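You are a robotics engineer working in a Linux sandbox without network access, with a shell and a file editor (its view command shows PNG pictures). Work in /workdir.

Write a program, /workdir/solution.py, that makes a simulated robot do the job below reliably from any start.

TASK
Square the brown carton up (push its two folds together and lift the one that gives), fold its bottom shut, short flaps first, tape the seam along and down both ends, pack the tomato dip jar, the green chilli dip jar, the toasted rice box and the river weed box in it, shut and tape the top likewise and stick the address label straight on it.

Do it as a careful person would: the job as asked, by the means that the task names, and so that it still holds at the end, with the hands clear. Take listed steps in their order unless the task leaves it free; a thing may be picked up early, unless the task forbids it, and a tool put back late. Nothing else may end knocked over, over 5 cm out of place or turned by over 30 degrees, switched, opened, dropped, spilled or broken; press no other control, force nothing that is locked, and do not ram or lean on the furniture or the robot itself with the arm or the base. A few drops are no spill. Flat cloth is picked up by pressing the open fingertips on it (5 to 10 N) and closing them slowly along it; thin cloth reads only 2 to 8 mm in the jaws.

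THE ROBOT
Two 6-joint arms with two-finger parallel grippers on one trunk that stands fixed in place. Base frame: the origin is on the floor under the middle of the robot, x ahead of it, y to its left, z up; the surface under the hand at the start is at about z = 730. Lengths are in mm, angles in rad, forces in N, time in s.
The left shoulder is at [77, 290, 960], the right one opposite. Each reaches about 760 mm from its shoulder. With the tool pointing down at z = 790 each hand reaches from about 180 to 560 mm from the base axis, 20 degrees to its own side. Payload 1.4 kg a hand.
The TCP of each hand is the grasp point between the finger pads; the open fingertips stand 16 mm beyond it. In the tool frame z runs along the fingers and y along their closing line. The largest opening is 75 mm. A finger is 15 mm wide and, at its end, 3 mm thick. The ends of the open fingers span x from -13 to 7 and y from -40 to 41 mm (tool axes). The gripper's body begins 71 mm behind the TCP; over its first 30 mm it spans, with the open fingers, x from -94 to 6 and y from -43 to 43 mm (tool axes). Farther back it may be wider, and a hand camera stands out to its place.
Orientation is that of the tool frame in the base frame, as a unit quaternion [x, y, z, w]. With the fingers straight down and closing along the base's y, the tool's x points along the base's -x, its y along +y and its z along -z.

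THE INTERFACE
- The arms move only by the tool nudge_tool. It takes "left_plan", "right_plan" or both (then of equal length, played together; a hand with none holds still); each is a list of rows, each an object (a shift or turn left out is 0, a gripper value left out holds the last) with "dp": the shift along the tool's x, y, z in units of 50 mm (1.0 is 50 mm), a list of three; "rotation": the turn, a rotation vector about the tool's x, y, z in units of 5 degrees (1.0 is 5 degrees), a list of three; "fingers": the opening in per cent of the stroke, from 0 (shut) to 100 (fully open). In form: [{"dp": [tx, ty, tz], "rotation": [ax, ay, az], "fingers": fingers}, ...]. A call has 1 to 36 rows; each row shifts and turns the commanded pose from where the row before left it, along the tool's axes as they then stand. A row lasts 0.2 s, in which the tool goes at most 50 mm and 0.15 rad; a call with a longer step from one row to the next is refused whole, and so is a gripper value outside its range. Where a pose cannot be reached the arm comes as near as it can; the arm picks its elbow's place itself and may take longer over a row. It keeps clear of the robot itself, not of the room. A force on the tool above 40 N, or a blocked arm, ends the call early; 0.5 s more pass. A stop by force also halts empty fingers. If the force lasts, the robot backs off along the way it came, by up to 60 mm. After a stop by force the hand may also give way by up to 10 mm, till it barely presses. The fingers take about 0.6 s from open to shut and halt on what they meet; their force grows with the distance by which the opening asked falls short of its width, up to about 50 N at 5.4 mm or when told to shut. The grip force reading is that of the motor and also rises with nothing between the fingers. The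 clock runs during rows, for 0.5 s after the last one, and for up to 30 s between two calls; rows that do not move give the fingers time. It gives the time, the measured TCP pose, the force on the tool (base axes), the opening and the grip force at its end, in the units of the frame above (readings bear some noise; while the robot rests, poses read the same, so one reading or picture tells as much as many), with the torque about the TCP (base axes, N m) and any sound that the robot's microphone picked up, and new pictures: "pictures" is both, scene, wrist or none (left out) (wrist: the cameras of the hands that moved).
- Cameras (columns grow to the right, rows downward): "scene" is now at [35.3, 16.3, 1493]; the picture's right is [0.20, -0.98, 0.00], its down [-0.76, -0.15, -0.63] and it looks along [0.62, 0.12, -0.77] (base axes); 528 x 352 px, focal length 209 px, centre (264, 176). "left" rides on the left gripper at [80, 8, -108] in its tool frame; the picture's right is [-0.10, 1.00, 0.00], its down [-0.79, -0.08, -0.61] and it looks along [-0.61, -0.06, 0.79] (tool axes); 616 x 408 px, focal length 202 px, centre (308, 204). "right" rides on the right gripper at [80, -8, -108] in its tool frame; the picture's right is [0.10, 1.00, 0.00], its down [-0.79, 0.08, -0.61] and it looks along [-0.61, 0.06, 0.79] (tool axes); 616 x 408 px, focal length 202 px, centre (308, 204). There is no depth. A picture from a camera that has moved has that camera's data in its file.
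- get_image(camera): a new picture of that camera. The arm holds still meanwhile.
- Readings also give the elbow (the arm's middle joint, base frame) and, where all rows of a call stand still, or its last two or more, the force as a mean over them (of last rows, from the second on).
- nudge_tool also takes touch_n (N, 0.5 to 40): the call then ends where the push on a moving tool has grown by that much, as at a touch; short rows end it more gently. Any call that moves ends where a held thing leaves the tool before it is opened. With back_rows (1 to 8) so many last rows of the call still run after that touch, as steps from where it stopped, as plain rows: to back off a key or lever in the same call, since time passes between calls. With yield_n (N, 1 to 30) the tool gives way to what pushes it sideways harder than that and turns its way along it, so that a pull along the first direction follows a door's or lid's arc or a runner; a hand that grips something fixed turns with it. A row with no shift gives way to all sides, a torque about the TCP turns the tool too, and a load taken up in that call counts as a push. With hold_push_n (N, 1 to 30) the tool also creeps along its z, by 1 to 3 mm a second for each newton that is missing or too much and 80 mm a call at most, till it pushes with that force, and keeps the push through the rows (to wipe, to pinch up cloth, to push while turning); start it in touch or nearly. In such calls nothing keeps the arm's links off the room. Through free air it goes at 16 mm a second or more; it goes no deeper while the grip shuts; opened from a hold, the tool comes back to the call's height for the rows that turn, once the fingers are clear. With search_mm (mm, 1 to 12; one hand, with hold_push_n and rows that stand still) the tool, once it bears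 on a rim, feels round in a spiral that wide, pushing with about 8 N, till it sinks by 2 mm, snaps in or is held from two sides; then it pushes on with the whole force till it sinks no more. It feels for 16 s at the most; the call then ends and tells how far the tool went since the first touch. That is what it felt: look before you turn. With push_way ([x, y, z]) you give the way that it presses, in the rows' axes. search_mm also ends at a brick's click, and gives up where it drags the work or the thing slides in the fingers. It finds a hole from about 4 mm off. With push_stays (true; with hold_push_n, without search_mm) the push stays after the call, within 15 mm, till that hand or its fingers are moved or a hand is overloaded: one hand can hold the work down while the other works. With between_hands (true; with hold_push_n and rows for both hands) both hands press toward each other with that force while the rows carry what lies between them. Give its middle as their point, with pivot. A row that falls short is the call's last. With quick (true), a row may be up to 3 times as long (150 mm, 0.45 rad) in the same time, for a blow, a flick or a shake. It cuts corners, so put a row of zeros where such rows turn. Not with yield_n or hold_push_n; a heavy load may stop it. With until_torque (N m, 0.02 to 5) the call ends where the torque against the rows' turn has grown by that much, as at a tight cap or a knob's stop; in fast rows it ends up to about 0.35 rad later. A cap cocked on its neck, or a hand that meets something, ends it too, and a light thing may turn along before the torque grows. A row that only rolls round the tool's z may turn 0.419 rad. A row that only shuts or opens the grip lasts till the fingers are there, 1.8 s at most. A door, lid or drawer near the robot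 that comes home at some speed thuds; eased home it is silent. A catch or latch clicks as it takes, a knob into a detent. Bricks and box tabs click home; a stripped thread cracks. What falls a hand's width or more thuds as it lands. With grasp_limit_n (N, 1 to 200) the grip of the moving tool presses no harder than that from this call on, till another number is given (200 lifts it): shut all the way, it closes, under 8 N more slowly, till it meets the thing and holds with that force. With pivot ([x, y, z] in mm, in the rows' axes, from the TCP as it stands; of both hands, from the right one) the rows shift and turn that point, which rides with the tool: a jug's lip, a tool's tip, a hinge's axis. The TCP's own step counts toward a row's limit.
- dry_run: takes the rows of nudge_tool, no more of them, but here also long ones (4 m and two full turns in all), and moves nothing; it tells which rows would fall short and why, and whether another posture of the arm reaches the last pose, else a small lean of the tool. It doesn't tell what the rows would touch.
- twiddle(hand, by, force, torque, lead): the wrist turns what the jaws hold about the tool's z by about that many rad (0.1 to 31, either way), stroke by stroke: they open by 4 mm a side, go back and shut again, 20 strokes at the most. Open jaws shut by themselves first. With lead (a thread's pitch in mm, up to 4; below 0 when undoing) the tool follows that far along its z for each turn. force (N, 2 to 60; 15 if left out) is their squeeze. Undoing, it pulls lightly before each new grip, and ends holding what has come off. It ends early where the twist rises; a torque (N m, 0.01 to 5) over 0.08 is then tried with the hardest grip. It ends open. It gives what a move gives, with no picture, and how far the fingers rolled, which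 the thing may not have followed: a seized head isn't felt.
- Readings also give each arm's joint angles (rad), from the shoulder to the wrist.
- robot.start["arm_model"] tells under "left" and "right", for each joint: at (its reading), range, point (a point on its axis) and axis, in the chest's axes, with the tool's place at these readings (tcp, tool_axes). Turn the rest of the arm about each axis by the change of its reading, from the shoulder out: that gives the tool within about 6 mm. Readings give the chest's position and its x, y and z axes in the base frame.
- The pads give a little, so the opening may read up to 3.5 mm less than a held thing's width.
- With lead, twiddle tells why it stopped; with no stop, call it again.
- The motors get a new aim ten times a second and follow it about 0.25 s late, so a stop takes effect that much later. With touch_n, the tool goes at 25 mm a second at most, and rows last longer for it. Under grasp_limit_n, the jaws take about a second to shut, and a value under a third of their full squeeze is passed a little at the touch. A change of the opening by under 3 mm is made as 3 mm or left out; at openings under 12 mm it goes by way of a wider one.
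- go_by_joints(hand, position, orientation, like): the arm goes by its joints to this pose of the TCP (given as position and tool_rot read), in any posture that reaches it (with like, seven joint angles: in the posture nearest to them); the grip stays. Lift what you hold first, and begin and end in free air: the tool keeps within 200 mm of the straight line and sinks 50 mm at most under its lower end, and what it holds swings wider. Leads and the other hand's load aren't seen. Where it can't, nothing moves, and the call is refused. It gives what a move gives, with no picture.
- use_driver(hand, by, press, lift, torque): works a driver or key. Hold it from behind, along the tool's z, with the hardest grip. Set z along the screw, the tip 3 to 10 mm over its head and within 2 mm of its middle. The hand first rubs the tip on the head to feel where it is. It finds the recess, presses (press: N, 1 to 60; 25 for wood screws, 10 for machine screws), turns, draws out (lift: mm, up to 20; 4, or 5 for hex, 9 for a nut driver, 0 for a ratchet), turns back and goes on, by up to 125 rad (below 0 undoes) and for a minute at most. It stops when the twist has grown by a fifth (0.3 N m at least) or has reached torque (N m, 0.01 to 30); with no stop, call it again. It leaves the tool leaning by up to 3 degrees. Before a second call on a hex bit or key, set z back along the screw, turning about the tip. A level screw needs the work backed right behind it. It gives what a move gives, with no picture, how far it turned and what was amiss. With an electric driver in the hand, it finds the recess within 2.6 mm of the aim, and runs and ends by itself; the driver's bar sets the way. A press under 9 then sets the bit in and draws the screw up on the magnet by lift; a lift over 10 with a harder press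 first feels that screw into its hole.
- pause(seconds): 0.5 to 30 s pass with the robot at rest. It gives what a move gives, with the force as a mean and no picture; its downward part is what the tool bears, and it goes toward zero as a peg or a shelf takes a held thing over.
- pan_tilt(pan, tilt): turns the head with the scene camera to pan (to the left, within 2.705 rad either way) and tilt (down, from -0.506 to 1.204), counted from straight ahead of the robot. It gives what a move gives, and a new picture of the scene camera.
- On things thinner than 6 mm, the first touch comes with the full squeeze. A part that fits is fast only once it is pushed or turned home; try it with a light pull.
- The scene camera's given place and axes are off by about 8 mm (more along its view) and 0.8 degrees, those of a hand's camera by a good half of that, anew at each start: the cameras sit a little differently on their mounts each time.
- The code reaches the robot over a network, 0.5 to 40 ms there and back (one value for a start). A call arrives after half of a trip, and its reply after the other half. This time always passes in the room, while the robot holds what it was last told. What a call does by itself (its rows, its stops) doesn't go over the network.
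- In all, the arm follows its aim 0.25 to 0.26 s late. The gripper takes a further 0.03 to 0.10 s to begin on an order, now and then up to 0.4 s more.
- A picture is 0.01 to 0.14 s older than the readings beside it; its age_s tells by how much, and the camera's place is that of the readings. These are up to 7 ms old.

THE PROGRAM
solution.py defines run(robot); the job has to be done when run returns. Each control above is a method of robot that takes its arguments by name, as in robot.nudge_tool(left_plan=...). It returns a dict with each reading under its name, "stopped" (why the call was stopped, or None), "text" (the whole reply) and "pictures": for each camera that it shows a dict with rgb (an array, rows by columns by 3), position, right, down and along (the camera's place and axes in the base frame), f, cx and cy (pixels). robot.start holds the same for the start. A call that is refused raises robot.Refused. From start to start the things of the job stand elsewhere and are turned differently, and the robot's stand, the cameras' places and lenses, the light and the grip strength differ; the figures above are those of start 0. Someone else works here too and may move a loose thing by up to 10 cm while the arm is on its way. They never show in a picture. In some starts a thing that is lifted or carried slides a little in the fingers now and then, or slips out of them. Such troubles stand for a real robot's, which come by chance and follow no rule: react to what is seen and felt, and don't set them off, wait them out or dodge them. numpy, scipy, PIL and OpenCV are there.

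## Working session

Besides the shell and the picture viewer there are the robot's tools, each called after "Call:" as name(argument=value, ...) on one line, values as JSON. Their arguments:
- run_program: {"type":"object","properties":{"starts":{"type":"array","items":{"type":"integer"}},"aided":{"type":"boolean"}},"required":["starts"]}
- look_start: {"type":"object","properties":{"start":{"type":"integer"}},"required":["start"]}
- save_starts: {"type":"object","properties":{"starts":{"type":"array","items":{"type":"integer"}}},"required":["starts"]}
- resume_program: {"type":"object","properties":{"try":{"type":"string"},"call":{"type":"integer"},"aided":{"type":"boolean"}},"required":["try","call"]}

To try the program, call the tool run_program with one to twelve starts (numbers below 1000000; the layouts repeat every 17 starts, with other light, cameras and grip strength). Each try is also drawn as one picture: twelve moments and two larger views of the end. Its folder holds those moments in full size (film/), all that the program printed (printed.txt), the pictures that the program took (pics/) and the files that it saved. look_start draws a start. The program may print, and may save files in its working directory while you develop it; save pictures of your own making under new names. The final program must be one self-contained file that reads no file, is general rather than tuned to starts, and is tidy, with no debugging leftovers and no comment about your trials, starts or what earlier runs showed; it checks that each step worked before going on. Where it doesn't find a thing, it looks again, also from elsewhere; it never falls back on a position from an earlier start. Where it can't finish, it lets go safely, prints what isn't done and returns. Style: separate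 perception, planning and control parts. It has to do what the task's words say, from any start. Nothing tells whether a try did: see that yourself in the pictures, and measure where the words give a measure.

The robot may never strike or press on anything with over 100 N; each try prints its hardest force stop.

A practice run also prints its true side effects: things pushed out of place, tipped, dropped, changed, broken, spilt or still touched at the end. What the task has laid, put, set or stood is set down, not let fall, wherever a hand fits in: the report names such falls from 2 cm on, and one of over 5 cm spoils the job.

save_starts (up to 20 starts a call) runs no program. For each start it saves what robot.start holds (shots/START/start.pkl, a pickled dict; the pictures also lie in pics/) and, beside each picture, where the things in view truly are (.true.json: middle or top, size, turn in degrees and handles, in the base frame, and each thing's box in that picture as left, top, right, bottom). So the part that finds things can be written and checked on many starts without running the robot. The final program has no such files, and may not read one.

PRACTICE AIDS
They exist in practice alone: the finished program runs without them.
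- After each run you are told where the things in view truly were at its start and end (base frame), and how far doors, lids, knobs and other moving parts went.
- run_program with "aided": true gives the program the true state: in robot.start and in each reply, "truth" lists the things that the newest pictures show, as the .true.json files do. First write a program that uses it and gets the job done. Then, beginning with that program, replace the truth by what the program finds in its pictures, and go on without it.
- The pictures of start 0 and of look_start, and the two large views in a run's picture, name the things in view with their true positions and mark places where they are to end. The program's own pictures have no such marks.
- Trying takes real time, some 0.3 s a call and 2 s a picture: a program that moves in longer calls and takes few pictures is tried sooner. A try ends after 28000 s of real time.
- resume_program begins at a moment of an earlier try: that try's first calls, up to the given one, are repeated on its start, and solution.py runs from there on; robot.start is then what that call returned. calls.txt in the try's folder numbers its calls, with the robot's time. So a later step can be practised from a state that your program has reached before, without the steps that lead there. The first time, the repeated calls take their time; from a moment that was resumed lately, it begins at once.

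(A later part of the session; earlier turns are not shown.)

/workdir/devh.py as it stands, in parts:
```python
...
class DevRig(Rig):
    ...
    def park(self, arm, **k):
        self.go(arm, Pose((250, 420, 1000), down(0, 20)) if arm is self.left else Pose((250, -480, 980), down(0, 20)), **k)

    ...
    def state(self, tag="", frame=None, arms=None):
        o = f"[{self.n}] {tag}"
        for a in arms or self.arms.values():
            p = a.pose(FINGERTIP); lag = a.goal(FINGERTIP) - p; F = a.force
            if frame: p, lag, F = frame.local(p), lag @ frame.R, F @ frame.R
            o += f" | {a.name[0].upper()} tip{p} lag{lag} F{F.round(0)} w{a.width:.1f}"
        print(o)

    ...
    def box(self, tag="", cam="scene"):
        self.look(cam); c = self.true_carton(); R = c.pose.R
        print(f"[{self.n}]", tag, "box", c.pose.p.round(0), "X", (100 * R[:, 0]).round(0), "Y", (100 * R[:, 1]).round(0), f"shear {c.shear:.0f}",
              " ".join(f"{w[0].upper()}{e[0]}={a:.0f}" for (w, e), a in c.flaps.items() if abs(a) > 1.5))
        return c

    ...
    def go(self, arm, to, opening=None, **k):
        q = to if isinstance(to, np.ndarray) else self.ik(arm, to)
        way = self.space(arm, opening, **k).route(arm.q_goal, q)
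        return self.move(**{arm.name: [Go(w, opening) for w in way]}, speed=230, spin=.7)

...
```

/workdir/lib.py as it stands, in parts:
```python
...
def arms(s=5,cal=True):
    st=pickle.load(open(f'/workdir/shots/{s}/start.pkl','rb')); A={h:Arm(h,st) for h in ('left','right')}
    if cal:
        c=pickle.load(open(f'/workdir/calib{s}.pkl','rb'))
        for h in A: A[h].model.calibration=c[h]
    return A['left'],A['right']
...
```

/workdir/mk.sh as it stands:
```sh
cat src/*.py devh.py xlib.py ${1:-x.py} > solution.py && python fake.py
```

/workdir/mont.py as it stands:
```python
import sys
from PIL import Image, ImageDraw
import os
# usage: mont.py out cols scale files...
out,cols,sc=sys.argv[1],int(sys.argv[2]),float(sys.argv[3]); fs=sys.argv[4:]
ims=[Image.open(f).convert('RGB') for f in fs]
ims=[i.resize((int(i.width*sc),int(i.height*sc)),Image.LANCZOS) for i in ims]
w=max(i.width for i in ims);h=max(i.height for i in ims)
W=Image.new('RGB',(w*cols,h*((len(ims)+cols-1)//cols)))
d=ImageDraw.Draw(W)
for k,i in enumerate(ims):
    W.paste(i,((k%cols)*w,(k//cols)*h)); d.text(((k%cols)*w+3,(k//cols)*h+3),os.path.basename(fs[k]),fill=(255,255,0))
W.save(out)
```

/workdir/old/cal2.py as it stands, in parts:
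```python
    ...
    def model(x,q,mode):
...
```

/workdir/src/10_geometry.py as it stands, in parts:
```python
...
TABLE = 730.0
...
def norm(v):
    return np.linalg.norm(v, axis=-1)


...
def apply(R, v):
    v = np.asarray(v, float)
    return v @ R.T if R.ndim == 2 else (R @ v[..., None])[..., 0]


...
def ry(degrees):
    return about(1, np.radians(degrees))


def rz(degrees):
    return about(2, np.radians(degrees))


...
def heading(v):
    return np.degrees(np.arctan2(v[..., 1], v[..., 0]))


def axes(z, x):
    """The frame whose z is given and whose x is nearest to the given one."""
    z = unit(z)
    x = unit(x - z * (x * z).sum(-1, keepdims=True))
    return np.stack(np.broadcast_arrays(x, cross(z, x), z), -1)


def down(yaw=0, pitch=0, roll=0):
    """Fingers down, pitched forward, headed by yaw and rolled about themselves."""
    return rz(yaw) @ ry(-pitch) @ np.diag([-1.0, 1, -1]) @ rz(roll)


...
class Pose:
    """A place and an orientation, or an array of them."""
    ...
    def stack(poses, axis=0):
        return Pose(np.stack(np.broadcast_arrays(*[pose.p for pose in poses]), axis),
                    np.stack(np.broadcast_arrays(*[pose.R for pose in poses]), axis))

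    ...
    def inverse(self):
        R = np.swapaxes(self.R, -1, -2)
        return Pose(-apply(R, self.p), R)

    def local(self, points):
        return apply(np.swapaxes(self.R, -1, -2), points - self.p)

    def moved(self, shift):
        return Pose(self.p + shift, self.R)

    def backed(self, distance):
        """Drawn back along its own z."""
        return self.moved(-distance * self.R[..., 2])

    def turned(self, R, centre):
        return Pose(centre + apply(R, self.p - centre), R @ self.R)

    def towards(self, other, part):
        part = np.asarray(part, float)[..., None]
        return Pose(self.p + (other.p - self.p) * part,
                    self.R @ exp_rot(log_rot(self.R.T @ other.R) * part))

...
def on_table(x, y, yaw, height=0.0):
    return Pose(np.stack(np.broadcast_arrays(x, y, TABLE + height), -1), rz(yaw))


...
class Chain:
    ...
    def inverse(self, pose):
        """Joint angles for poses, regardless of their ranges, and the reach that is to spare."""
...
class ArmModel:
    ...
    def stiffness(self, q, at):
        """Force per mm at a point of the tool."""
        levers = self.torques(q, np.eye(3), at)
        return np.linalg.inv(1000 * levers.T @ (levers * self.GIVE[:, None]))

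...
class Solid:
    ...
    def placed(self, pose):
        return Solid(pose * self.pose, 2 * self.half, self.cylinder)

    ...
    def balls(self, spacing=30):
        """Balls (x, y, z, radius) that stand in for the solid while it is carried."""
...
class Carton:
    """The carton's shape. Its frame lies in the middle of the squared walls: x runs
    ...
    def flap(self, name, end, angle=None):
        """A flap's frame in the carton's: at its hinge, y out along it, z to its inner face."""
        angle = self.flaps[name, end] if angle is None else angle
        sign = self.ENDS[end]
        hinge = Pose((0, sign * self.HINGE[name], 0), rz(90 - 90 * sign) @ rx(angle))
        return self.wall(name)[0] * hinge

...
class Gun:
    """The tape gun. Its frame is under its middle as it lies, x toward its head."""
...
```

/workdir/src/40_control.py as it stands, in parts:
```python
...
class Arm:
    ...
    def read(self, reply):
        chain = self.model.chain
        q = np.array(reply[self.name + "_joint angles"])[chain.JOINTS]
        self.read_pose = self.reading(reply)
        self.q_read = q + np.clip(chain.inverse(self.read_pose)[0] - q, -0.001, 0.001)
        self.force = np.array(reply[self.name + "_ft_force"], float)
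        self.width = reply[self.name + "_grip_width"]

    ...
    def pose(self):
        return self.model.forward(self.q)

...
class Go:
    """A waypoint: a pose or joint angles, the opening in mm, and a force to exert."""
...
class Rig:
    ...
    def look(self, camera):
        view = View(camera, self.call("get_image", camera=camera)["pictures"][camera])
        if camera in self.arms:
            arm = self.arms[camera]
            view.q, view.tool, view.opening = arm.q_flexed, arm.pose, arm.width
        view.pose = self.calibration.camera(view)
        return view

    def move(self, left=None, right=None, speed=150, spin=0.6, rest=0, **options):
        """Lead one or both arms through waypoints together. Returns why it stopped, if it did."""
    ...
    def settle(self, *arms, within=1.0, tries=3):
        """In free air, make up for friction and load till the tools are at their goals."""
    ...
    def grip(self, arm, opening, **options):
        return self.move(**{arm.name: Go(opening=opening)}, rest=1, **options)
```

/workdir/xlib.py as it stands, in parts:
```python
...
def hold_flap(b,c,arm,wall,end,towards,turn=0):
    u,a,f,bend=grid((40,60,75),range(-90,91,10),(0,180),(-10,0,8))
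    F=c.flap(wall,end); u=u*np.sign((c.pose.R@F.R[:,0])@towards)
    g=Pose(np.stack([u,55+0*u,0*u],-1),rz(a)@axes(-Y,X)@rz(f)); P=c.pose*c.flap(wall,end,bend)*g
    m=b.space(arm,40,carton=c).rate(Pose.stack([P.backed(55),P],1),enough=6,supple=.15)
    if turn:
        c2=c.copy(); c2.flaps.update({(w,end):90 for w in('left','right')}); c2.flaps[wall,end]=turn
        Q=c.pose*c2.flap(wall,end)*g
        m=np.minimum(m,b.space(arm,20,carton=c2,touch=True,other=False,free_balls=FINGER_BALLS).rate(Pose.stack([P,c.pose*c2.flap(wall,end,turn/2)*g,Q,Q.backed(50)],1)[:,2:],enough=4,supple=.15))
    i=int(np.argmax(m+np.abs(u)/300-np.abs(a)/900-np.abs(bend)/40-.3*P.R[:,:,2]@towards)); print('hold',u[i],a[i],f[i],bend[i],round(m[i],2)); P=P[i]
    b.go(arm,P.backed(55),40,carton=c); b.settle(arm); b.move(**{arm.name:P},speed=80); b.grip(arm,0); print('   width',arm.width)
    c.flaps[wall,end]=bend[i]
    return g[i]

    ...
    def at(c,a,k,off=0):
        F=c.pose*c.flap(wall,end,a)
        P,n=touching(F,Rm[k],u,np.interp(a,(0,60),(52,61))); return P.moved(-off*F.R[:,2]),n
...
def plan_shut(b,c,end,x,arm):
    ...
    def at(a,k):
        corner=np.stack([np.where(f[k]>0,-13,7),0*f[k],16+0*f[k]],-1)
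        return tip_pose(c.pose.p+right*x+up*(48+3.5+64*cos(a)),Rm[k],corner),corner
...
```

Call:
resume_program(try="042_start5", call=261, aided=true)

```text
start 5: the program ran to its end; ended at 316 s after 31 calls; force stops 0; side effects: carton back bottom is still touched; carton front bottom is still touched; picture: runs/043_start5/film.png
truly, at the start (base frame, mm): brown carton middle [442.0, -131.0, 732.0], turned -83.0 degrees; tomato dip jar middle [474.0, 133.0, 763.0], turned -75.0 degrees; brown carton inside top [400.0, -136.0, 808.0], turned -83.0 degrees; green chilli dip jar middle [381.0, 132.0, 763.0], turned -157.0 degrees; toasted rice box middle [627.0, 25.0, 750.0], turned 73.0 degrees; river weed box middle [582.0, 121.0, 747.0], turned -123.0 degrees; address label middle [736.0, 132.0, 805.0], turned -97.0 degrees; brown carton left bottom flap middle [356.0, -112.0, 738.0], turned to 0.0 degrees (shut 90.0, open 0.0); brown carton front bottom flap middle [356.0, -142.0, 732.0], turned to 0.0 degrees (shut 90.0, open 0.0); brown carton left wall middle [438.0, -101.0, 738.0], turned to 2.0 degrees (shut 90.0, open 0.0); brown carton back bottom flap middle [376.0, -291.0, 741.0], turned to 0.0 degrees (shut 90.0, open 0.0); black die middle [516.0, 440.0, 742.0], turned -90.0 degrees; brass die middle [516.0, 360.0, 742.0], turned -90.0 degrees; brown carton back wall middle [461.0, -280.0, 741.0], turned to 178.0 degrees (shut 90.0, open 0.0); brown carton left top flap middle [520.0, -91.0, 738.0], turned to 0.0 degrees (shut 90.0, open 0.0); brown carton front top flap middle [528.0, -120.0, 732.0], turned to 0.0 degrees (shut 90.0, open 0.0)
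truly, at the end (base frame, mm): brown carton middle [348.0, -82.0, 850.0], turned -90.0 degrees; tomato dip jar middle [474.0, 133.0, 763.0], turned -75.0 degrees; brown carton inside top [424.0, -82.0, 894.0], turned -90.0 degrees; green chilli dip jar middle [381.0, 132.0, 763.0], turned -157.0 degrees; river weed box middle [582.0, 121.0, 747.0], turned -123.0 degrees; address label middle [736.0, 132.0, 805.0], turned -97.0 degrees; brown carton left bottom flap middle [422.0, -17.0, 896.0], turned to 89.9 degrees (shut 90.0, open 0.0); brown carton front bottom flap middle [385.0, -82.0, 899.0], turned to 90.2 degrees (shut 90.0, open 0.0); brown carton left wall middle [425.0, 21.0, 852.0], turned to 87.4 degrees (shut 90.0, open 0.0); brown carton back bottom flap middle [462.0, -89.0, 901.0], turned to 90.1 degrees (shut 90.0, open 0.0); brown carton back wall middle [502.0, -89.0, 854.0], turned to 92.6 degrees (shut 90.0, open 0.0); brown carton right bottom flap middle [425.0, -154.0, 896.0], turned to 89.9 degrees (shut 90.0, open 0.0); brown carton right wall middle [425.0, -192.0, 852.0], turned to 87.4 degrees (shut 90.0, open 0.0); brown carton front top flap middle [333.0, -82.0, 767.0], turned to -27.1 degrees (shut 90.0, open 0.0); brown carton right top flap middle [427.0, -192.0, 769.0], turned to 1.0 degrees (shut 90.0, open 0.0); copper die middle [516.0, 280.0, 742.0], turned -90.0 degrees
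truly, parts that move: brown carton left bottom flap turns from 90 (shut) to 0 (open) degrees: 0 at the start, 0 to 89.9 on the way, 89.9 at the end; brown carton front bottom flap turns from 90 (shut) to 0 (open) degrees: 0 at the start, 0 to 90.2 on the way, 90.2 at the end; brown carton left wall turns from 90 (shut) to 0 (open) degrees: 2 at the start, 2 to 87.6 on the way, 87.4 at the end; brown carton back bottom flap turns from 90 (shut) to 0 (open) degrees: 0 at the start, 0 to 90.1 on the way, 90.1 at the end; brown carton back wall turns from 90 (shut) to 0 (open) degrees: 178 at the start, 92.4 to 178 on the way, 92.6 at the end; brown carton left top flap turns from 90 (shut) to 0 (open) degrees: 0 at the start, 0 to 0 on the way, 0 at the end; brown carton front top flap turns from 90 (shut) to 0 (open) degrees: 0 at the start, -27.2 to 0 on the way, -27.1 at the end; brown carton right bottom flap turns from 90 (shut) to 0 (open) degrees: 88.4 at the start, 88.4 to 89.9 on the way, 89.9 at the end
w72.0
[268] h29 [ 0.6 -1.6 -5.3] | L tip[421.1 -37.6 937.1] lag[-2.9  2.7 -8.8] F[-2.  1.  3.] w60.2
[269] h25 [ 0.7 -2.1 -6.8] | L tip[421.3 -36.8 933.6] lag[-3.2  1.9 -8.6] F[-0.  2.  5.] w54.2
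[270]  box [420. -85. 852.] X [   0. -100.   -0.] Y [   3.    0. -100.] shear 88 Fb=62 Ft=-27 Rb=89 Bb=57 Lb=89
[271] h20 [ 0.6 -2.  -7.6] | L tip[421.1 -38.5 928.3] lag[-2.9  3.6 -6.7] F[1. 1. 6.] w48.4
[272] h16 [ 0.4 -1.7 -8.5] | L tip[422.2 -39.4 924.1] lag[-4.1  4.5 -7.9] F[ 0. -1.  6.] w40.6
[273] h11 [ 0.4 -1.6 -9.5] | L tip[420.7 -38.5 919. ] lag[-2.6  3.6 -7. ] F[0. 1. 8.] w34.8
[274]  box [419. -85. 852.] X [   0. -100.    0.] Y [   3.   -0. -100.] shear 87 Fb=78 Ft=-27 Rb=89 Bb=76 Lb=89
[275] h0 [ 0.7 -1.4 -9.8] | L tip[416.1 -37.1 908.8] lag[ 2.1  2.2 -1.8] F[-2.  2.  9.] w29.8
[276] h-2 [ 0.8 -1.4 -9.8] | L tip[417.5 -35.7 905.9] lag[ 0.7  0.8 -0.6] F[ 0. -1.  8.] w24.0
[277] h-3 [ 0.8 -1.2 -9.8] | L tip[417.6 -35.7 905.7] lag[ 0.5  0.8 -0.4] F[-0.  0.  9.] w24.0
[278]  box [420. -85. 852.] X [   0. -100.    0.] Y [   3.   -0. -100.] shear 87 Fb=90 Ft=-27 Rb=90 Bb=90 Lb=90
[279] h-3 [ 0.8 -1.1 -9.8] | L tip[417.8 -35.6 905.5] lag[ 0.3  0.7 -0.3] F[-2.  1.  9.] w24.0
[280] h-3 [ 0.9 -0.9 -9.7] | L tip[417.5 -35.9 905.3] lag[ 0.7  1.  -0.1] F[-1.  0.  8.] w24.0
[281] h-3 [ 0.9 -0.8 -9.7] | L tip[417.8 -35.4 905.4] lag[ 0.4  0.5 -0.2] F[ 0. -1.  8.] w24.0
[282]  box [420. -85. 852.] X [   0. -100.    0.] Y [   3.   -0. -100.] shear 87 Fb=90 Ft=-27 Rb=90 Bb=90 Lb=90
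[283] h-3 [ 0.9 -0.7 -9.7] | L tip[417.8 -35.3 905.4] lag[ 0.4  0.4 -0.2] F[ 0. -2.  9.] w24.0
[284] h-3 [ 1.  -0.6 -9.7] | L tip[417.8 -35.4 905.4] lag[ 0.4  0.5 -0.2] F[ 0. -1.  8.] w24.0
[285] h-3 [ 1.  -0.6 -9.7] | L tip[417.8 -35.2 905.2] lag[ 0.4  0.3 -0. ] F[-0. -1.  8.] w24.0
[286]  box [420. -85. 852.] X [   0. -100.    0.] Y [   3.    0. -100.] shear 87 Fb=90 Ft=-27 Rb=90 Bb=90 Lb=90
[287] h-3 [ 1.  -0.5 -9.7] | L tip[417.7 -35.2 905.2] lag[ 0.4  0.3 -0. ] F[ 1. -1.  7.] w24.0
[288] h-3 [ 1.  -0.4 -9.6] | L tip[417.8 -35.3 905.2] lag[0.4 0.4 0. ] F[-1. -1.  9.] w24.0
[289] h-3 [ 1.1 -0.4 -9.7] | L tip[417.9 -35.1 905.5] lag[ 0.3  0.2 -0.3] F[-1. -1.  8.] w24.0
[290]  box [420. -85. 852.] X [   0. -100.    0.] Y [   3.    0. -100.] shear 87 Fb=90 Ft=-27 Rb=90 Bb=90 Lb=90
[291] h-3 [ 1.1 -0.4 -9.7] | L tip[417.8 -35.2 905.5] lag[ 0.3  0.3 -0.3] F[ 1. -1.  8.] w24.0
[292]  box [420. -85. 852.] X [   0. -100.    0.] Y [   3.    0. -100.] shear 87 Fb=90 Ft=-27 Rb=90 Bb=90 Lb=90
calls 292
```

```bash
cd /workdir
cat >> xlib.py <<'E'

def gun_at(S,u,h,tilt):
    """S: seam frame (origin top middle, x = way of taping, z up). roller centre at (u,0,h); tilt of the handle toward +x"""
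    R=ry(tilt)@np.array([[0,-1,0],[0,0,1],[-1,0,0.]])
    return S*Pose(np.stack(np.broadcast_arrays(u,0.,h),-1)-apply(R,Gun.ROLLER),R)
E
cat > /tmp/t.py <<'E'
exec(open('lib.py').read()); exec(open('xlib.py').read())
L,R=arms(5)
path=[(-140,-55,0),(-120,-55,0),(-120,0,0),(-108,12,0),(0,12,20),(108,12,52),(120,0,55),(120,-55,55),(135,-55,35)]
print(np.linalg.det(gun_at(Pose(),0,0,0).R), gun_at(Pose((0,0,0),rz(90)),0,0,0).R)
for top in (903,829):
  for x,y in ((420,-85),(420,-160),(480,-120),(480,-200),(540,-160)):
    S=Pose((x,y,top),rz(90)); out=[]
    for gx in (-45,-75,-110):
        for p in (-35,-20,0,20):
            G=Pose((gx,-16,27),down(180,p))
            P=Pose.stack([gun_at(S,*k)*G for k in path]); q,m=R.model.inverse(P)
            out.append((round(m.min(),2),gx,p,int(m.argmin())))
    print(top,x,y,sorted(out)[::-1][:4])
E
python /tmp/t.py | sed 's/np.float64//g'
```

```text
1.0 [[ 0. -0. -1.]
 [ 0. -1.  0.]
 [-1.  0.  0.]]
903 420 -85 [((-0.01), -110, 0, 6), ((-0.13), -75, 0, 0), ((-0.23), -45, 0, 0), ((-0.3), -110, 20, 0)]
903 420 -160 [((0.1), -45, -20, 1), ((-0.01), -110, 0, 1), ((-0.14), -75, 0, 1), ((-0.24), -45, 0, 1)]
903 480 -120 [((0.12), -110, 0, 6), ((0.01), -75, 0, 0), ((-0.08), -45, 0, 0), ((-0.13), -110, 20, 0)]
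903 480 -200 [((0.27), -45, -20, 6), ((0.18), -75, -20, 6), ((0.14), -110, 0, 1), ((0.02), -75, 0, 1)]
903 540 -160 [((0.21), -110, 0, 6), ((0.2), -75, 0, 1), ((0.13), -45, 0, 1), ((0.09), -110, 20, 1)]
829 420 -85 [((-0.26), -110, 0, 0), ((-0.36), -75, 0, 0), ((-0.43), -45, 0, 0), ((-0.47), -110, 20, 0)]
829 420 -160 [((-0.05), -75, -20, 1), ((-0.15), -45, -20, 1), ((-0.27), -110, 0, 1), ((-0.38), -75, 0, 1)]
829 480 -120 [((-0.1), -110, 0, 0), ((-0.13), -45, -20, 6), ((-0.18), -75, 0, 0), ((-0.23), -45, 0, 0)]
829 480 -200 [((0.13), -75, -20, 1), ((0.08), -110, -20, 6), ((0.05), -45, -20, 1), ((-0.09), -110, 0, 1)]
829 540 -160 [((0.11), -45, -20, 6), ((0.11), -110, 0, 1), ((0.05), -75, 0, 1), ((0.01), -45, 0, 1)]
```

```bash
cd /workdir; cat > /tmp/t.py <<'E'
exec(open('lib.py').read()); exec(open('xlib.py').read())
L,R=arms(5,cal=False)
W=[(-140,-55,range(-60,1,10)),(-120,0,range(-35,1,7)),(-108,12,range(-35,1,7)),(0,12,range(-30,61,10)),(108,12,(55,62,70)),(120,-55,(55,62,70)),(135,-55,(35,))]
def score(S,G):
    worst=(9,0)
    for i,(u,h,ts) in enumerate(W):
        P=Pose.stack([gun_at(S,u,h,t)*G for t in ts]); q,m=R.model.inverse(P)
        worst=min(worst,(m.max(),i))
    return worst
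GR=[(gx,p) for gx in (-45,-80,-115) for p in (-35,-25,-12,0,15)]
for hd in (90,105,120,135):
  print('heading',hd-180)
  for y in (-100,-150,-200,-250):
    row=''
    for x in (420,460,500,540):
        sc={g:min(score(Pose((x,y,top),rz(hd)),Pose((g[0],-16,27),down(180,g[1]))) for top in (903,829)) for g in GR}
        g=max(sc,key=sc.get); row+=f' | {x} {sc[g][0]:5.2f}@{sc[g][1]} {g[0]:4d},{g[1]:3d}'
    print(y,row)
E
python /tmp/t.py
```

```text
heading -90
-100  | 420 -0.11@0 -115,  0 | 460  0.01@0 -115,  0 | 500  0.02@0  -80,  0 | 540  0.10@0  -45,  0
-150  | 420  0.04@1  -80,-12 | 460  0.14@1  -80,-12 | 500  0.18@1 -115,  0 | 540  0.27@4  -45,-12
-200  | 420  0.23@5  -45,-25 | 460  0.30@5 -115,-12 | 500  0.37@2  -80,-12 | 540  0.42@0 -115,  0
-250  | 420  0.29@2  -80,-12 | 460  0.37@5  -80,-12 | 500  0.44@5  -80,-12 | 540  0.54@0 -115,  0
heading -75
-100  | 420  0.30@5 -115,-12 | 460  0.39@2  -80,-12 | 500  0.46@5  -80,-12 | 540  0.59@0 -115,  0
-150  | 420  0.34@5  -80,-12 | 460  0.42@5  -80,-12 | 500  0.50@5  -80,-12 | 540  0.60@3 -115,  0
-200  | 420  0.32@5  -45,-35 | 460  0.38@3 -115,-12 | 500  0.50@5 -115,-12 | 540  0.58@3  -80,-12
-250  | 420  0.33@5  -45,-35 | 460  0.38@5  -80,-25 | 500  0.46@6  -45,-25 | 540  0.56@5  -45,-25
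heading -60
-100  | 420  0.38@3 -115,-12 | 460  0.51@5 -115,-12 | 500  0.59@5 -115,-12 | 540  0.67@5 -115,-12
-150  | 420  0.36@5  -45,-35 | 460  0.43@5  -80,-25 | 500  0.51@5  -80,-25 | 540  0.55@6  -45,-25
-200  | 420  0.36@6  -45,-35 | 460  0.42@5 -115,-25 | 500  0.47@6  -45,-35 | 540  0.36@6  -45,-25
-250  | 420  0.30@6  -80,-35 | 460  0.34@6  -80,-35 | 500  0.29@6  -45,-35 | 540  0.20@6  -45,-25
heading -45
-100  | 420  0.41@5 -115,-25 | 460  0.43@6  -45,-35 | 500  0.31@2  -80,-25 | 540  0.29@2 -115,-12
-150  | 420  0.33@6  -80,-35 | 460  0.26@6 -115,-25 | 500  0.19@6  -80,-25 | 540  0.14@6 -115,-12
-200  | 420  0.15@6  -80,-35 | 460  0.10@6 -115,-25 | 500  0.03@6  -80,-25 | 540 -0.01@6 -115,-12
-250  | 420  0.01@6  -80,-35 | 460 -0.07@1 -115,-25 | 500 -0.16@5  -80,-25 | 540 -0.19@5 -115,-12
```

```bash
cd /workdir
sed -i "s/    F=c.flap(wall,end); u=u\*np.sign((c.pose.R@F.R\[:,0\])@towards)/    bend=bend+c.flaps[wall,end]*(c.flaps[wall,end]>15); F=c.flap(wall,end); u=u*np.sign((c.pose.R@F.R[:,0])@towards)/; s/np.abs(bend)\/40-.3\*P.R/np.abs(bend-c.flaps[wall,end])\/40-.3*P.R/" xlib.py
cat >> xlib.py <<'E'

def standing(x,y,hd,end):
    """carton pose standing with the given end up on the open flaps"""
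    up=Carton.ENDS[end]
    return Pose((x,y,TABLE+123.5),rz(hd)@np.array([[1,0,0],[0,0,-up],[0,up,0.]]))

def gun_pose(b):
    t=b.T['red tape gun']; return b.gauge*Pose(t['centre']-29*Z,rz(t['yaw']))

def take_gun(b,G,g,c):
    R=b.right; P=G*g
    b.go(R,P.backed(70),55,carton=c); b.settle(R); b.move(right=P.backed(15),speed=80); b.settle(R,tries=1); b.move(right=P,speed=50); b.grip(R,0); b.state('gun',arms=[R])
    g=G.inverse()*R.pose; R.load=(Gun.WEIGHT,g.inverse()(Gun.BALANCE))
    return g

def lay_gun(b,G,g):
    R=b.right
    b.move(right=(G*g).moved(12*Z),speed=80); b.settle(R,tries=2); b.move(right=G*g,speed=40); R.load=(0.,np.zeros(3)); R.trim=R.trim*0
    b.move(right=G*g,speed=40); b.state('laid',arms=[R]); b.grip(R,55); b.move(right=(G*g).backed(75))

def shut_both(b,c,end,x=-55):
    L=b.left; at=plan_shut(b,c,end,x,L)
    b.go(L,at(20)[0],75,carton=c); b.settle(L)
    P0,t=at(90); top=P0(t)[2]; op=75; L.push=0*Z
    for i in range(22):
        h=L.pose(t)[2]-top
        op=min(op,np.interp(h,(4,14,24,32,38),(24,32,46,60,75)))
        goal=max(h-14,-6)
        b.move(left=Go(P0.moved(goal*Z),op,L.push,t),speed=70)
        lag=L.goal(t)-L.pose(t); push=L.push+.9*L.model.stiffness(L.q,t)@lag; L.push=push*min(1,28/norm(push))
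        if h<3: break
    b.state(f'shut {L.push}',arms=[L])
E
cat > x.py <<'E'
RESUME=('041_start5',256)
def main(b):
    L,R=b.left,b.right
    c=b.box(); b.park(R,carton=c)
    g=hold_flap(b,c,L,'front','bottom',Y); G=c.flap('front','bottom')*g
    goal=standing(470,-150,-70,'bottom')
    b.move(left=[c.pose.towards(goal,t).moved(22*Z)*G for t in (0,.33,.66,1)]+[(goal*G).moved(1*Z)],speed=100); b.settle(L,within=3,tries=1)
    b.grip(L,30); b.move(left=(goal*G).backed(55)); c=b.box('moved')
    b.park(L,carton=c); b.box()
    G0=gun_pose(b); g=take_gun(b,G0,Pose((-48,-16,27),down(0,30)),c)
    G1=G0.turned(rz(58-heading(G0.R[:,0])),G0(Gun.BALANCE))
    b.move(right=[(G0*g).moved(30*Z),(G0.towards(G1,.5)*g).moved(30*Z),(G1*g).moved(30*Z)],speed=100)
    lay_gun(b,G1,g); b.park(R,carton=c); b.box(); G=gun_pose(b); print(G.p,heading(G.R[:,0]),G1.p, b.T['red tape gun'])
    g=take_gun(b,G,Pose((-70,-16,27),down(180,-12)),c)
    b.move(right=(G*g).moved(60*Z),speed=60); b.state(); b.look('right'); b.box(); print(b.T['red tape gun'])
    b.mem['g']=g; b.mem['G']=G
E
./mk.sh
```

```text
Traceback (most recent call last):
  File "solution.py", line 1192, in run
    try: main(b)
         ~~~~^^^
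  File "solution.py", line 1401, in main
    g=take_gun(b,G,Pose((-70,-16,27),down(180,-12)),c)
  File "solution.py", line 1367, in take_gun
    b.go(R,P.backed(70),55,carton=c); b.settle(R); b.move(right=P.backed(15),speed=80); b.settle(R,tries=1); b.move(right=P,speed=50); b.grip(R,0); b.state('gun',arms=[R])
                                                   ~~~~~~^^^^^^^^^^^^^^^^^^^^^^^^^^^^^
  File "solution.py", line 1089, in move
    stopped = super().move(*a, **k)
  File "solution.py", line 912, in move
    count = max(self.rows_needed(arm, steps[arm][-1], leg, speed / 5, spin / 5)
  File "solution.py", line 912, in <genexpr>
    count = max(self.rows_needed(arm, steps[arm][-1], leg, speed / 5, spin / 5)
                ~~~~~~~~~~~~~~~~^^^^^^^^^^^^^^^^^^^^^^^^^^^^^^^^^^^^^^^^^^^^^^^
  File "solution.py", line 943, in rows_needed
    joints = self.joints_along(arm, q, leg, parts)
  File "solution.py", line 937, in joints_along
    raise Trouble(f"the {arm.name} hand cannot reach a place")
Trouble: the right hand cannot reach a place
calls 288

   !! ik right [ 477.8 -453.8  825.5] -0.7 [-0.43, 0.44, 1.97, 0.54, 1.49, 2.73]
calls 288
```

```bash
cd /workdir; cat > /tmp/t.py <<'E'
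exec(open('lib.py').read()); exec(open('xlib.py').read())
L,R=arms(5)
G0=on_table(566,-437,0)
for dx in (0,-50,-100,-150):
  row=''
  for hd in (50,60,70,80,-100,-120):
    G1=G0.turned(rz(hd),G0(Gun.BALANCE)).moved(dx*X)
    a=G1*Pose((-70,-16,27),down(180,-12)); n=G1*Pose((-48,-16,27),down(0,30))
    f=lambda P:R.model.inverse(Pose.stack([P,P.backed(70),P.moved(50*Z)]))[1].min()
    nb=max((f(G1*Pose((-48,-16,27),down(0,p))),p) for p in (10,20,30))
    row+=f' | {hd}: rev {f(a):5.2f} nat {nb[0]:5.2f},{nb[1]}'
  print(dx,row)
for p in (0,10,20,30): print(p,f(G0*Pose((-48,-16,27),down(0,p))))
T=pickle.load(open('things.pkl','rb'))
print([(s,T[s]['red tape gun']['centre'][:2],T[s]['red tape gun']['yaw']) for s in range(17) if 'red tape gun' in T[s]])
E
python /tmp/t.py
```

```text
0  | 50: rev  0.35 nat  0.36,30 | 60: rev -0.07 nat -0.05,20 | 70: rev -0.50 nat -0.29,10 | 80: rev -0.91 nat -0.47,10 | -100: rev -0.26 nat -0.03,10 | -120: rev -1.08 nat -0.40,10
-50  | 50: rev  0.42 nat  0.56,30 | 60: rev  0.33 nat  0.36,10 | 70: rev -0.05 nat  0.25,10 | 80: rev -0.42 nat  0.08,10 | -100: rev  0.28 nat  0.38,10 | -120: rev -0.47 nat  0.06,10
-100  | 50: rev  0.49 nat  0.61,20 | 60: rev  0.47 nat  0.52,10 | 70: rev  0.30 nat  0.35,10 | 80: rev  0.05 nat  0.18,10 | -100: rev  0.48 nat  0.43,10 | -120: rev  0.11 nat  0.08,10
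-150  | 50: rev  0.58 nat  0.64,10 | 60: rev  0.56 nat  0.46,10 | 70: rev  0.43 nat  0.29,10 | 80: rev  0.29 nat  0.13,10 | -100: rev  0.62 nat  0.45,10 | -120: rev  0.37 nat  0.09,10
0 0.2085507740900539
10 0.6376769038116339
20 0.9342646715038851
30 0.6466379667786057
[(2, [208.0, -338.0], -38.0), (5, [566, -437], -1)]
```

```bash
cd /workdir; sed -i 's/rz(58-heading/rz(48-heading/; s/b.box(); G=gun_pose(b); print/b.box(); G=gun_pose(b); G=G if G.gap(G1)[1]<.5 else G1; print/' x.py; ./mk.sh
```

```text
ok
calls 291
```

Call:
resume_program(try="041_start5", call=256, aided=true)

```text
start 5: the program ran to its end; ended at 338 s after 42 calls; force stops 0; side effects: ct gun is still touched; picture: runs/044_start5/film.png
truly, at the start (base frame, mm): brown carton middle [442.0, -131.0, 732.0], turned -83.0 degrees; tomato dip jar middle [474.0, 133.0, 763.0], turned -75.0 degrees; brown carton inside top [400.0, -136.0, 808.0], turned -83.0 degrees; green chilli dip jar middle [381.0, 132.0, 763.0], turned -157.0 degrees; toasted rice box middle [627.0, 25.0, 750.0], turned 73.0 degrees; river weed box middle [582.0, 121.0, 747.0], turned -123.0 degrees; address label middle [736.0, 132.0, 805.0], turned -97.0 degrees; brown carton left bottom flap middle [356.0, -112.0, 738.0], turned to 0.0 degrees (shut 90.0, open 0.0); brown carton front bottom flap middle [356.0, -142.0, 732.0], turned to 0.0 degrees (shut 90.0, open 0.0); brown carton left wall middle [438.0, -101.0, 738.0], turned to 2.0 degrees (shut 90.0, open 0.0); brown carton back bottom flap middle [376.0, -291.0, 741.0], turned to 0.0 degrees (shut 90.0, open 0.0); black die middle [516.0, 440.0, 742.0], turned -90.0 degrees; brass die middle [516.0, 360.0, 742.0], turned -90.0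 degrees; brown carton back wall middle [461.0, -280.0, 741.0], turned to 178.0 degrees (shut 90.0, open 0.0); brown carton left top flap middle [520.0, -91.0, 738.0], turned to 0.0 degrees (shut 90.0, open 0.0); brown carton front top flap middle [528.0, -120.0, 732.0], turned to 0.0 degrees (shut 90.0, open 0.0)
truly, at the end (base frame, mm): brown carton middle [395.0, -176.0, 850.0], turned -71.0 degrees; tomato dip jar middle [474.0, 133.0, 763.0], turned -75.0 degrees; green chilli dip jar middle [381.0, 132.0, 763.0], turned -157.0 degrees; toasted rice box middle [627.0, 25.0, 750.0], turned 73.0 degrees; river weed box middle [582.0, 121.0, 747.0], turned -123.0 degrees; address label middle [736.0, 132.0, 805.0], turned -97.0 degrees; red tape gun middle [567.0, -465.0, 811.0], turned 48.0 degrees; brown carton right bottom flap middle [490.0, -218.0, 898.0], turned to 86.9 degrees (shut 90.0, open 0.0); black die middle [516.0, 440.0, 742.0], turned -90.0 degrees; brass die middle [516.0, 360.0, 742.0], turned -90.0 degrees; brown carton front top flap middle [381.0, -181.0, 767.0], turned to -27.1 degrees (shut 90.0, open 0.0); brown carton front bottom flap middle [419.0, -168.0, 926.0], turned to 44.5 degrees (shut 90.0, open 0.0); brown carton back wall middle [541.0, -129.0, 854.0], turned to 91.0 degrees (shut 90.0, open 0.0); copper die middle [516.0, 280.0, 742.0], turned -90.0 degrees; brown carton back bottom flap middle [517.0, -138.0, 931.0], turned to 38.2 degrees (shut 90.0, open 0.0); wing nut middle [611.0, 440.0, 740.0], turned -90.0 degrees
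truly, parts that move: brown carton left bottom flap turns from 90 (shut) to 0 (open) degrees: 0 at the start, 0 to 89.4 on the way, 87.4 at the end; brown carton front bottom flap turns from 90 (shut) to 0 (open) degrees: 0 at the start, 0 to 77.7 on the way, 44.5 at the end; brown carton left wall turns from 90 (shut) to 0 (open) degrees: 2 at the start, 2 to 89 on the way, 89 at the end; brown carton back bottom flap turns from 90 (shut) to 0 (open) degrees: 0 at the start, -6.9 to 74.4 on the way, 38.2 at the end; brown carton back wall turns from 90 (shut) to 0 (open) degrees: 178 at the start, 91 to 178 on the way, 91 at the end; brown carton left top flap turns from 90 (shut) to 0 (open) degrees: 0 at the start, -0.6 to 0.9 on the way, -0.6 at the end; brown carton front top flap turns from 90 (shut) to 0 (open) degrees: 0 at the start, -27.2 to 3.7 on the way, -27.1 at the end; brown carton right bottom flap turns from 90 (shut) to 0 (open) degrees: 88.3 at the start, 86.9 to 89.3 on the way, 86.9 at the end
[257]  box [420. -85. 852.] X [  -0. -100.    0.] Y [   2.   -0. -100.] shear 88 Fb=44 Ft=-27 Rb=88 Bb=39 Lb=88
hold 75.0 -90.0 0.0 44.2 1.0
   width 2.6
[269] moved box [ 463. -154.  852.] X [ 32. -95.  -0.] Y [   2.    1. -100.] shear 89 Fb=44 Ft=-27 Rb=87 Bb=38 Lb=87
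[271]  box [ 463. -154.  852.] X [ 32. -95.   0.] Y [   2.    0. -100.] shear 89 Fb=44 Ft=-27 Rb=87 Bb=38 Lb=87
[277] gun | R tip[ 522.7 -455.5  744. ] lag[-0.4  1.2 -0.9] F[-2.  0.  2.] w21.8
[283] laid | R tip[ 550.  -515.9  747.8] lag[ 4.9 11.8 -3.8] F[ 4. -3. -2.] w21.8
[287]  box [ 463. -154.  852.] X [ 32. -95.   0.] Y [   2.    0. -100.] shear 89 Fb=44 Ft=-27 Rb=87 Bb=38 Lb=87
[ 563.7 -471.9  730. ] 48.26391231108864 [ 568.7 -463.2  730. ] {'name': 'red tape gun', 'centre': [567.0, -470.0, 759.0], 'size': [307.0, 125.0, 58.0], 'yaw': 48.0, 'tilt': 0, 'foot_top_z': [730.0, 788.0], 'handles': [[517.0, -551.0, 759.0]]}
[295] gun | R tip[ 530.  -533.8  740.8] lag[1.2 1.5 0.6] F[0. 0. 1.] w21.8
[296]  | L tip[ 269.6  437.9 1005.4] lag[-14.1 -17.9 -20.4] F[ 0. -0. -0.] w29.6 | R tip[ 530.1 -530.5  791. ] lag[-0.1 -3.3  9.8] F[ 0.  1. -5.] w21.8
[298]  box [ 463. -154.  852.] X [ 33. -95.  -0.] Y [   2.    1. -100.] shear 89 Fb=44 Ft=-27 Rb=87 Bb=38 Lb=87
{'name': 'red tape gun', 'centre': [567.0, -465.0, 811.0], 'size': [307.0, 125.0, 58.0], 'yaw': 48.0, 'tilt': 1, 'foot_top_z': [780.0, 842.0], 'handles': [[517.0, -546.0, 810.0]]}
calls 298
```

```bash
cd /workdir
cat >> xlib.py <<'E'

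def seam(c,end):
    up=Carton.ENDS[end]*c.pose.R[:,1]; way=c.pose.R[:,0]*np.sign(c.pose.R[:,0]@Y)
    return Pose(c.pose.p+51.5*up,axes(up,way))

def gun_balls(g):
    return np.vstack([s.placed(g.inverse()).balls(24) for s in Gun.SOLIDS])

def tape_truth(b):
    for k,t in b.seen.items():
        if 'tape' in k: print('    ',k,{a:v for a,v in t.items() if a not in('name','box','size','handles','foot_top_z')})
E
cat > x.py <<'E'
RESUME=('044_start5',298)
def main(b):
    L,R=b.left,b.right
    c=b.box(); g=b.mem['g']; R.held=gun_balls(g); S=seam(c,'bottom'); at=g.inverse()(Gun.ROLLER)
    b.go(R,gun_at(S,-170,-50,-25)*g,carton=c,skip=('gun',)); b.settle(R); b.state(); b.look('right'); b.box(); tape_truth(b)
    shut_both(b,c,'bottom'); c=b.box(); S=seam(c,'bottom'); b.look('left')
    def st(tag): print(f'[{b.n}]',tag,'roller',S.local(R.pose(at)),'F',R.force@S.R,'Llag',L.lag@S.R)
    b.move(right=gun_at(S,-130,-50,-25)*g,speed=60); b.settle(R); st('near'); b.look('right')
    n=S.R[:,0]
    for f in (3,6):
        b.move(right=Go(gun_at(S,-120.5,-50,-25)*g,push=f*n,at=at),left=Go(push=L.push-.7*f*n),speed=40,rest=2); st(f)
    b.look('right'); b.box(); tape_truth(b)
    for h in (-35,-20,-5):
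        b.move(right=Go(gun_at(S,-120.5,h,-25)*g,push=f*n+2*Z,at=at),speed=40); st(h); b.look('right')
    b.box(); tape_truth(b)
E
./mk.sh
```

```text
ok
calls 329
```

Call:
resume_program(try="044_start5", call=298, aided=true)

```text
start 5: the program ran to its end; ended at 374 s after 39 calls; force stops 0; side effects: carton back bottom is still touched; carton front bottom is still touched; ct gun is still touched; picture: runs/045_start5/film.png
truly, at the start (base frame, mm): brown carton middle [442.0, -131.0, 732.0], turned -83.0 degrees; tomato dip jar middle [474.0, 133.0, 763.0], turned -75.0 degrees; brown carton inside top [400.0, -136.0, 808.0], turned -83.0 degrees; green chilli dip jar middle [381.0, 132.0, 763.0], turned -157.0 degrees; toasted rice box middle [627.0, 25.0, 750.0], turned 73.0 degrees; river weed box middle [582.0, 121.0, 747.0], turned -123.0 degrees; address label middle [736.0, 132.0, 805.0], turned -97.0 degrees; brown carton left bottom flap middle [356.0, -112.0, 738.0], turned to 0.0 degrees (shut 90.0, open 0.0); brown carton front bottom flap middle [356.0, -142.0, 732.0], turned to 0.0 degrees (shut 90.0, open 0.0); brown carton left wall middle [438.0, -101.0, 738.0], turned to 2.0 degrees (shut 90.0, open 0.0); brown carton back bottom flap middle [376.0, -291.0, 741.0], turned to 0.0 degrees (shut 90.0, open 0.0); black die middle [516.0, 440.0, 742.0], turned -90.0 degrees; brass die middle [516.0, 360.0, 742.0], turned -90.0 degrees; brown carton back wall middle [461.0, -280.0, 741.0], turned to 178.0 degrees (shut 90.0, open 0.0); brown carton left top flap middle [520.0, -91.0, 738.0], turned to 0.0 degrees (shut 90.0, open 0.0); brown carton front top flap middle [528.0, -120.0, 732.0], turned to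 0.0 degrees (shut 90.0, open 0.0)
truly, at the end (base frame, mm): brown carton middle [379.0, -131.0, 850.0], turned -71.0 degrees; tomato dip jar middle [474.0, 133.0, 763.0], turned -75.0 degrees; brown carton inside top [451.0, -106.0, 894.0], turned -71.0 degrees; green chilli dip jar middle [381.0, 132.0, 763.0], turned -157.0 degrees; toasted rice box middle [627.0, 25.0, 750.0], turned 73.0 degrees; river weed box middle [582.0, 121.0, 747.0], turned -123.0 degrees; address label middle [736.0, 132.0, 805.0], turned -97.0 degrees; brown carton front bottom flap middle [414.0, -119.0, 899.0], turned to 90.3 degrees (shut 90.0, open 0.0); brown carton back bottom flap middle [488.0, -95.0, 901.0], turned to 90.3 degrees (shut 90.0, open 0.0); brown carton left bottom flap middle [428.0, -43.0, 896.0], turned to 90.0 degrees (shut 90.0, open 0.0); red tape gun middle [509.0, -316.0, 1006.0], turned 115.0 degrees; brown carton back wall middle [525.0, -82.0, 854.0], turned to 90.8 degrees (shut 90.0, open 0.0); brown carton left wall middle [417.0, -6.0, 852.0], turned to 89.2 degrees (shut 90.0, open 0.0); brown carton front top flap middle [365.0, -136.0, 767.0], turned to -27.0 degrees (shut 90.0, open 0.0); brown carton left top flap middle [419.0, -7.0, 769.0], turned to 2.0 degrees (shut 90.0, open 0.0); label feeder middle [761.0, 128.0, 767.0], turned -97.0 degrees
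truly, parts that move: brown carton left bottom flap turns from 90 (shut) to 0 (open) degrees: 0 at the start, 0 to 90 on the way, 90 at the end; brown carton front bottom flap turns from 90 (shut) to 0 (open) degrees: 0 at the start, 0 to 90.3 on the way, 90.3 at the end; brown carton left wall turns from 90 (shut) to 0 (open) degrees: 2 at the start, 2 to 89.3 on the way, 89.2 at the end; brown carton back bottom flap turns from 90 (shut) to 0 (open) degrees: 0 at the start, 0 to 90.3 on the way, 90.3 at the end; brown carton back wall turns from 90 (shut) to 0 (open) degrees: 178 at the start, 90.7 to 178 on the way, 90.8 at the end; brown carton left top flap turns from 90 (shut) to 0 (open) degrees: 0 at the start, -0.7 to 4.2 on the way, 2 at the end; brown carton front top flap turns from 90 (shut) to 0 (open) degrees: 0 at the start, -27.2 to 0 on the way, -27 at the end; brown carton right bottom flap turns from 90 (shut) to 0 (open) degrees: 88.4 at the start, 86.9 to 90 on the way, 90 at the end
[299]  box [ 463. -154.  852.] X [ 32. -95.   0.] Y [   2.    1. -100.] shear 89 Fb=44 Ft=-27 Rb=87 Bb=38 Lb=87
[303]  | L tip[ 269.8  438.  1005.8] lag[-14.3 -18.  -20.9] F[-0.  0. -1.] w29.6 | R tip[ 570.3 -424.  1030.1] lag[-0.2  1.   0.7] F[ 1.  0. -4.] w21.8
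[305]  box [ 463. -154.  852.] X [ 32. -95.  -0.] Y [   2.    1. -100.] shear 89 Fb=44 Ft=-27 Rb=87 Bb=38 Lb=87
     red tape gun {'centre': [558.0, -415.0, 965.0], 'yaw': 101.0, 'tilt': 93}
shut [[30, 1, -251], [30, -1, -33], [35, 1, -254], [35, -1, 68], [40, 1, -259], [40, -1, 100], [45, 1, -267], [45, -1, 100], [50, 1, -277], [50, -1, 100], [55, 1, -289], [55, -1, 100], [60, 1, -304], [60, -1, 98], [65, 1, -322], [65, -1, 87]]
[320] shut [  0.9  -1.8 -11.5] | L tip[ 447.  -110.6  907.5] lag[-1.6  3.7 -5.5] F[-1.  0. 10.] w23.6
[321]  box [ 461. -155.  852.] X [ 32. -95.  -0.] Y [   2.    1. -100.] shear 89 Fb=90 Ft=-27 Rb=90 Bb=90 Lb=90
[325] near roller [-129.    -0.5  -49.8] F [-0.9 -0.6 -3.5] Llag [ 3.8  0.6 -5.2]
[327] 3 roller [-114.9    2.2  -50.4] F [-3.1  0.1 -4.1] Llag [ 8.8 -0.9 -5.3]
[328] 6 roller [-74.5  16.8 -42.4] F [-3.4 -0.4 -4.4] Llag [15.3 -4.1 -4.2]
[330]  box [ 447. -110.  852.] X [ 34. -94.   0.] Y [   3.    1. -100.] shear 89 Fb=90 Ft=-27 Rb=90 Bb=90 Lb=90 Lt=4
     red tape gun {'centre': [521.0, -339.0, 957.0], 'yaw': 111.0, 'tilt': 90}
[331] -35 roller [-73.1  13.7 -21.9] F [-3.5 -1.1 -4.6] Llag [15.2 -4.2 -4.1]
   >> heard: rip
[333] -20 roller [-64.   15.4  -0.7] F [-1.3 -0.4 -3.8] Llag [15.2 -4.2 -4.1]
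[335] -5 roller [-38.8  30.3  20.2] F [ 0.9 -1.  -5.4] Llag [15.3 -4.2 -4.1]
[337]  box [ 447. -108.  852.] X [ 34. -94.   0.] Y [   3.    1. -100.] shear 89 Fb=90 Ft=-27 Rb=90 Bb=90 Lb=90 Lt=2
     red tape gun {'centre': [509.0, -316.0, 1006.0], 'yaw': 115.0, 'tilt': 90}
calls 337
```

```bash
cd /workdir; ls runs/045_start5/pics | tail -30 | grep png | tr '\n' ' '; python mont.py pics/a.png 2 1 $(ls runs/045_start5/pics/*right.png | tail -5 | sed -n '1p;2p;4p;5p')
```

```text
351_scene.png 352_scene.png 357_right.png 358_scene.png 374_scene.png 375_left.png 379_right.png 382_right.png 383_scene.png 385_right.png 387_right.png 389_right.png 390_scene.png 
```

View /workdir/pics/a.png

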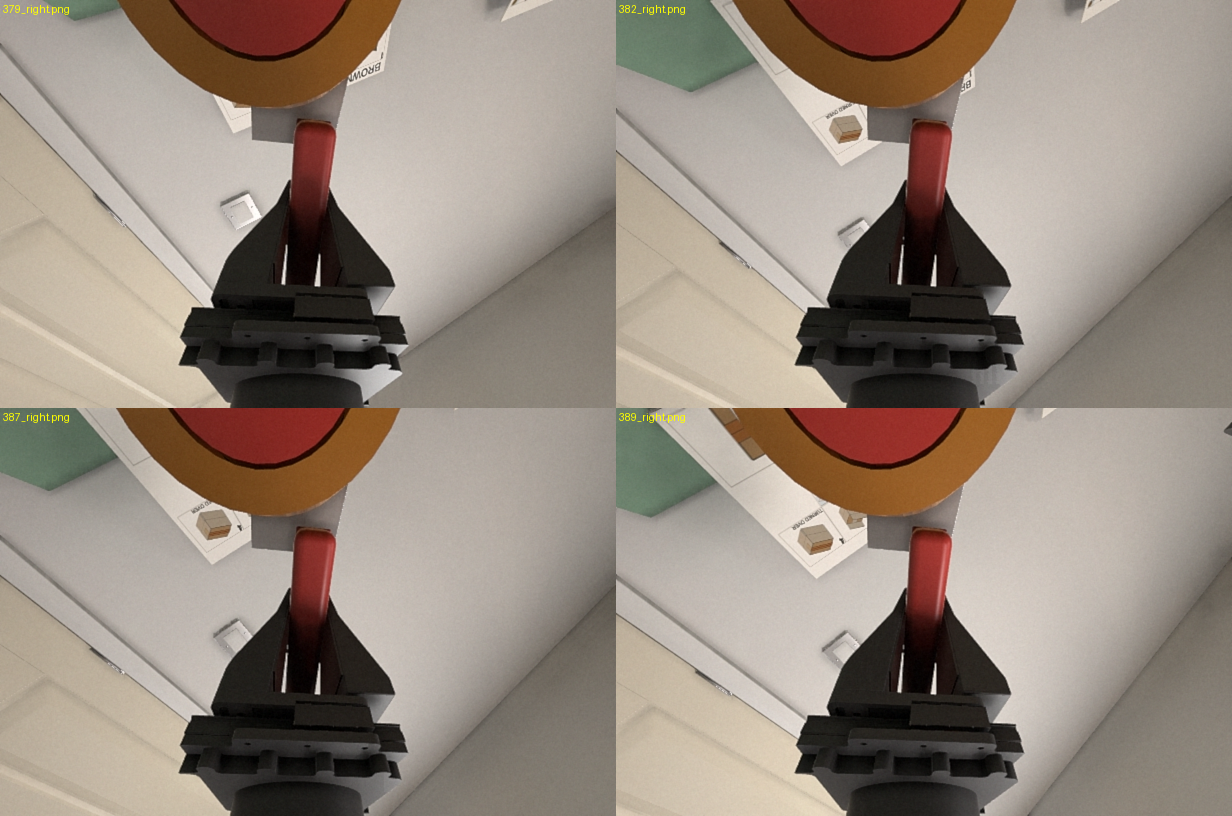

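```bash
cd /workdir; ls runs/045_start5/film; python - <<'E'
import cv2
a=cv2.imread('/workdir/runs/045_start5/film.png'); print(a.shape)
h=a.shape[0]; b=a[int(h*.55):]; cv2.imwrite('/workdir/pics/a.png',b)
E
```

```text
00_289s.png
01_304s.png
02_321s.png
03_338s.png
04_338s.png
05_338s.png
06_338s.png
07_345s.png
08_363s.png
09_370s.png
10_374s.png
11_374s.png
(1000, 1280, 3)
```

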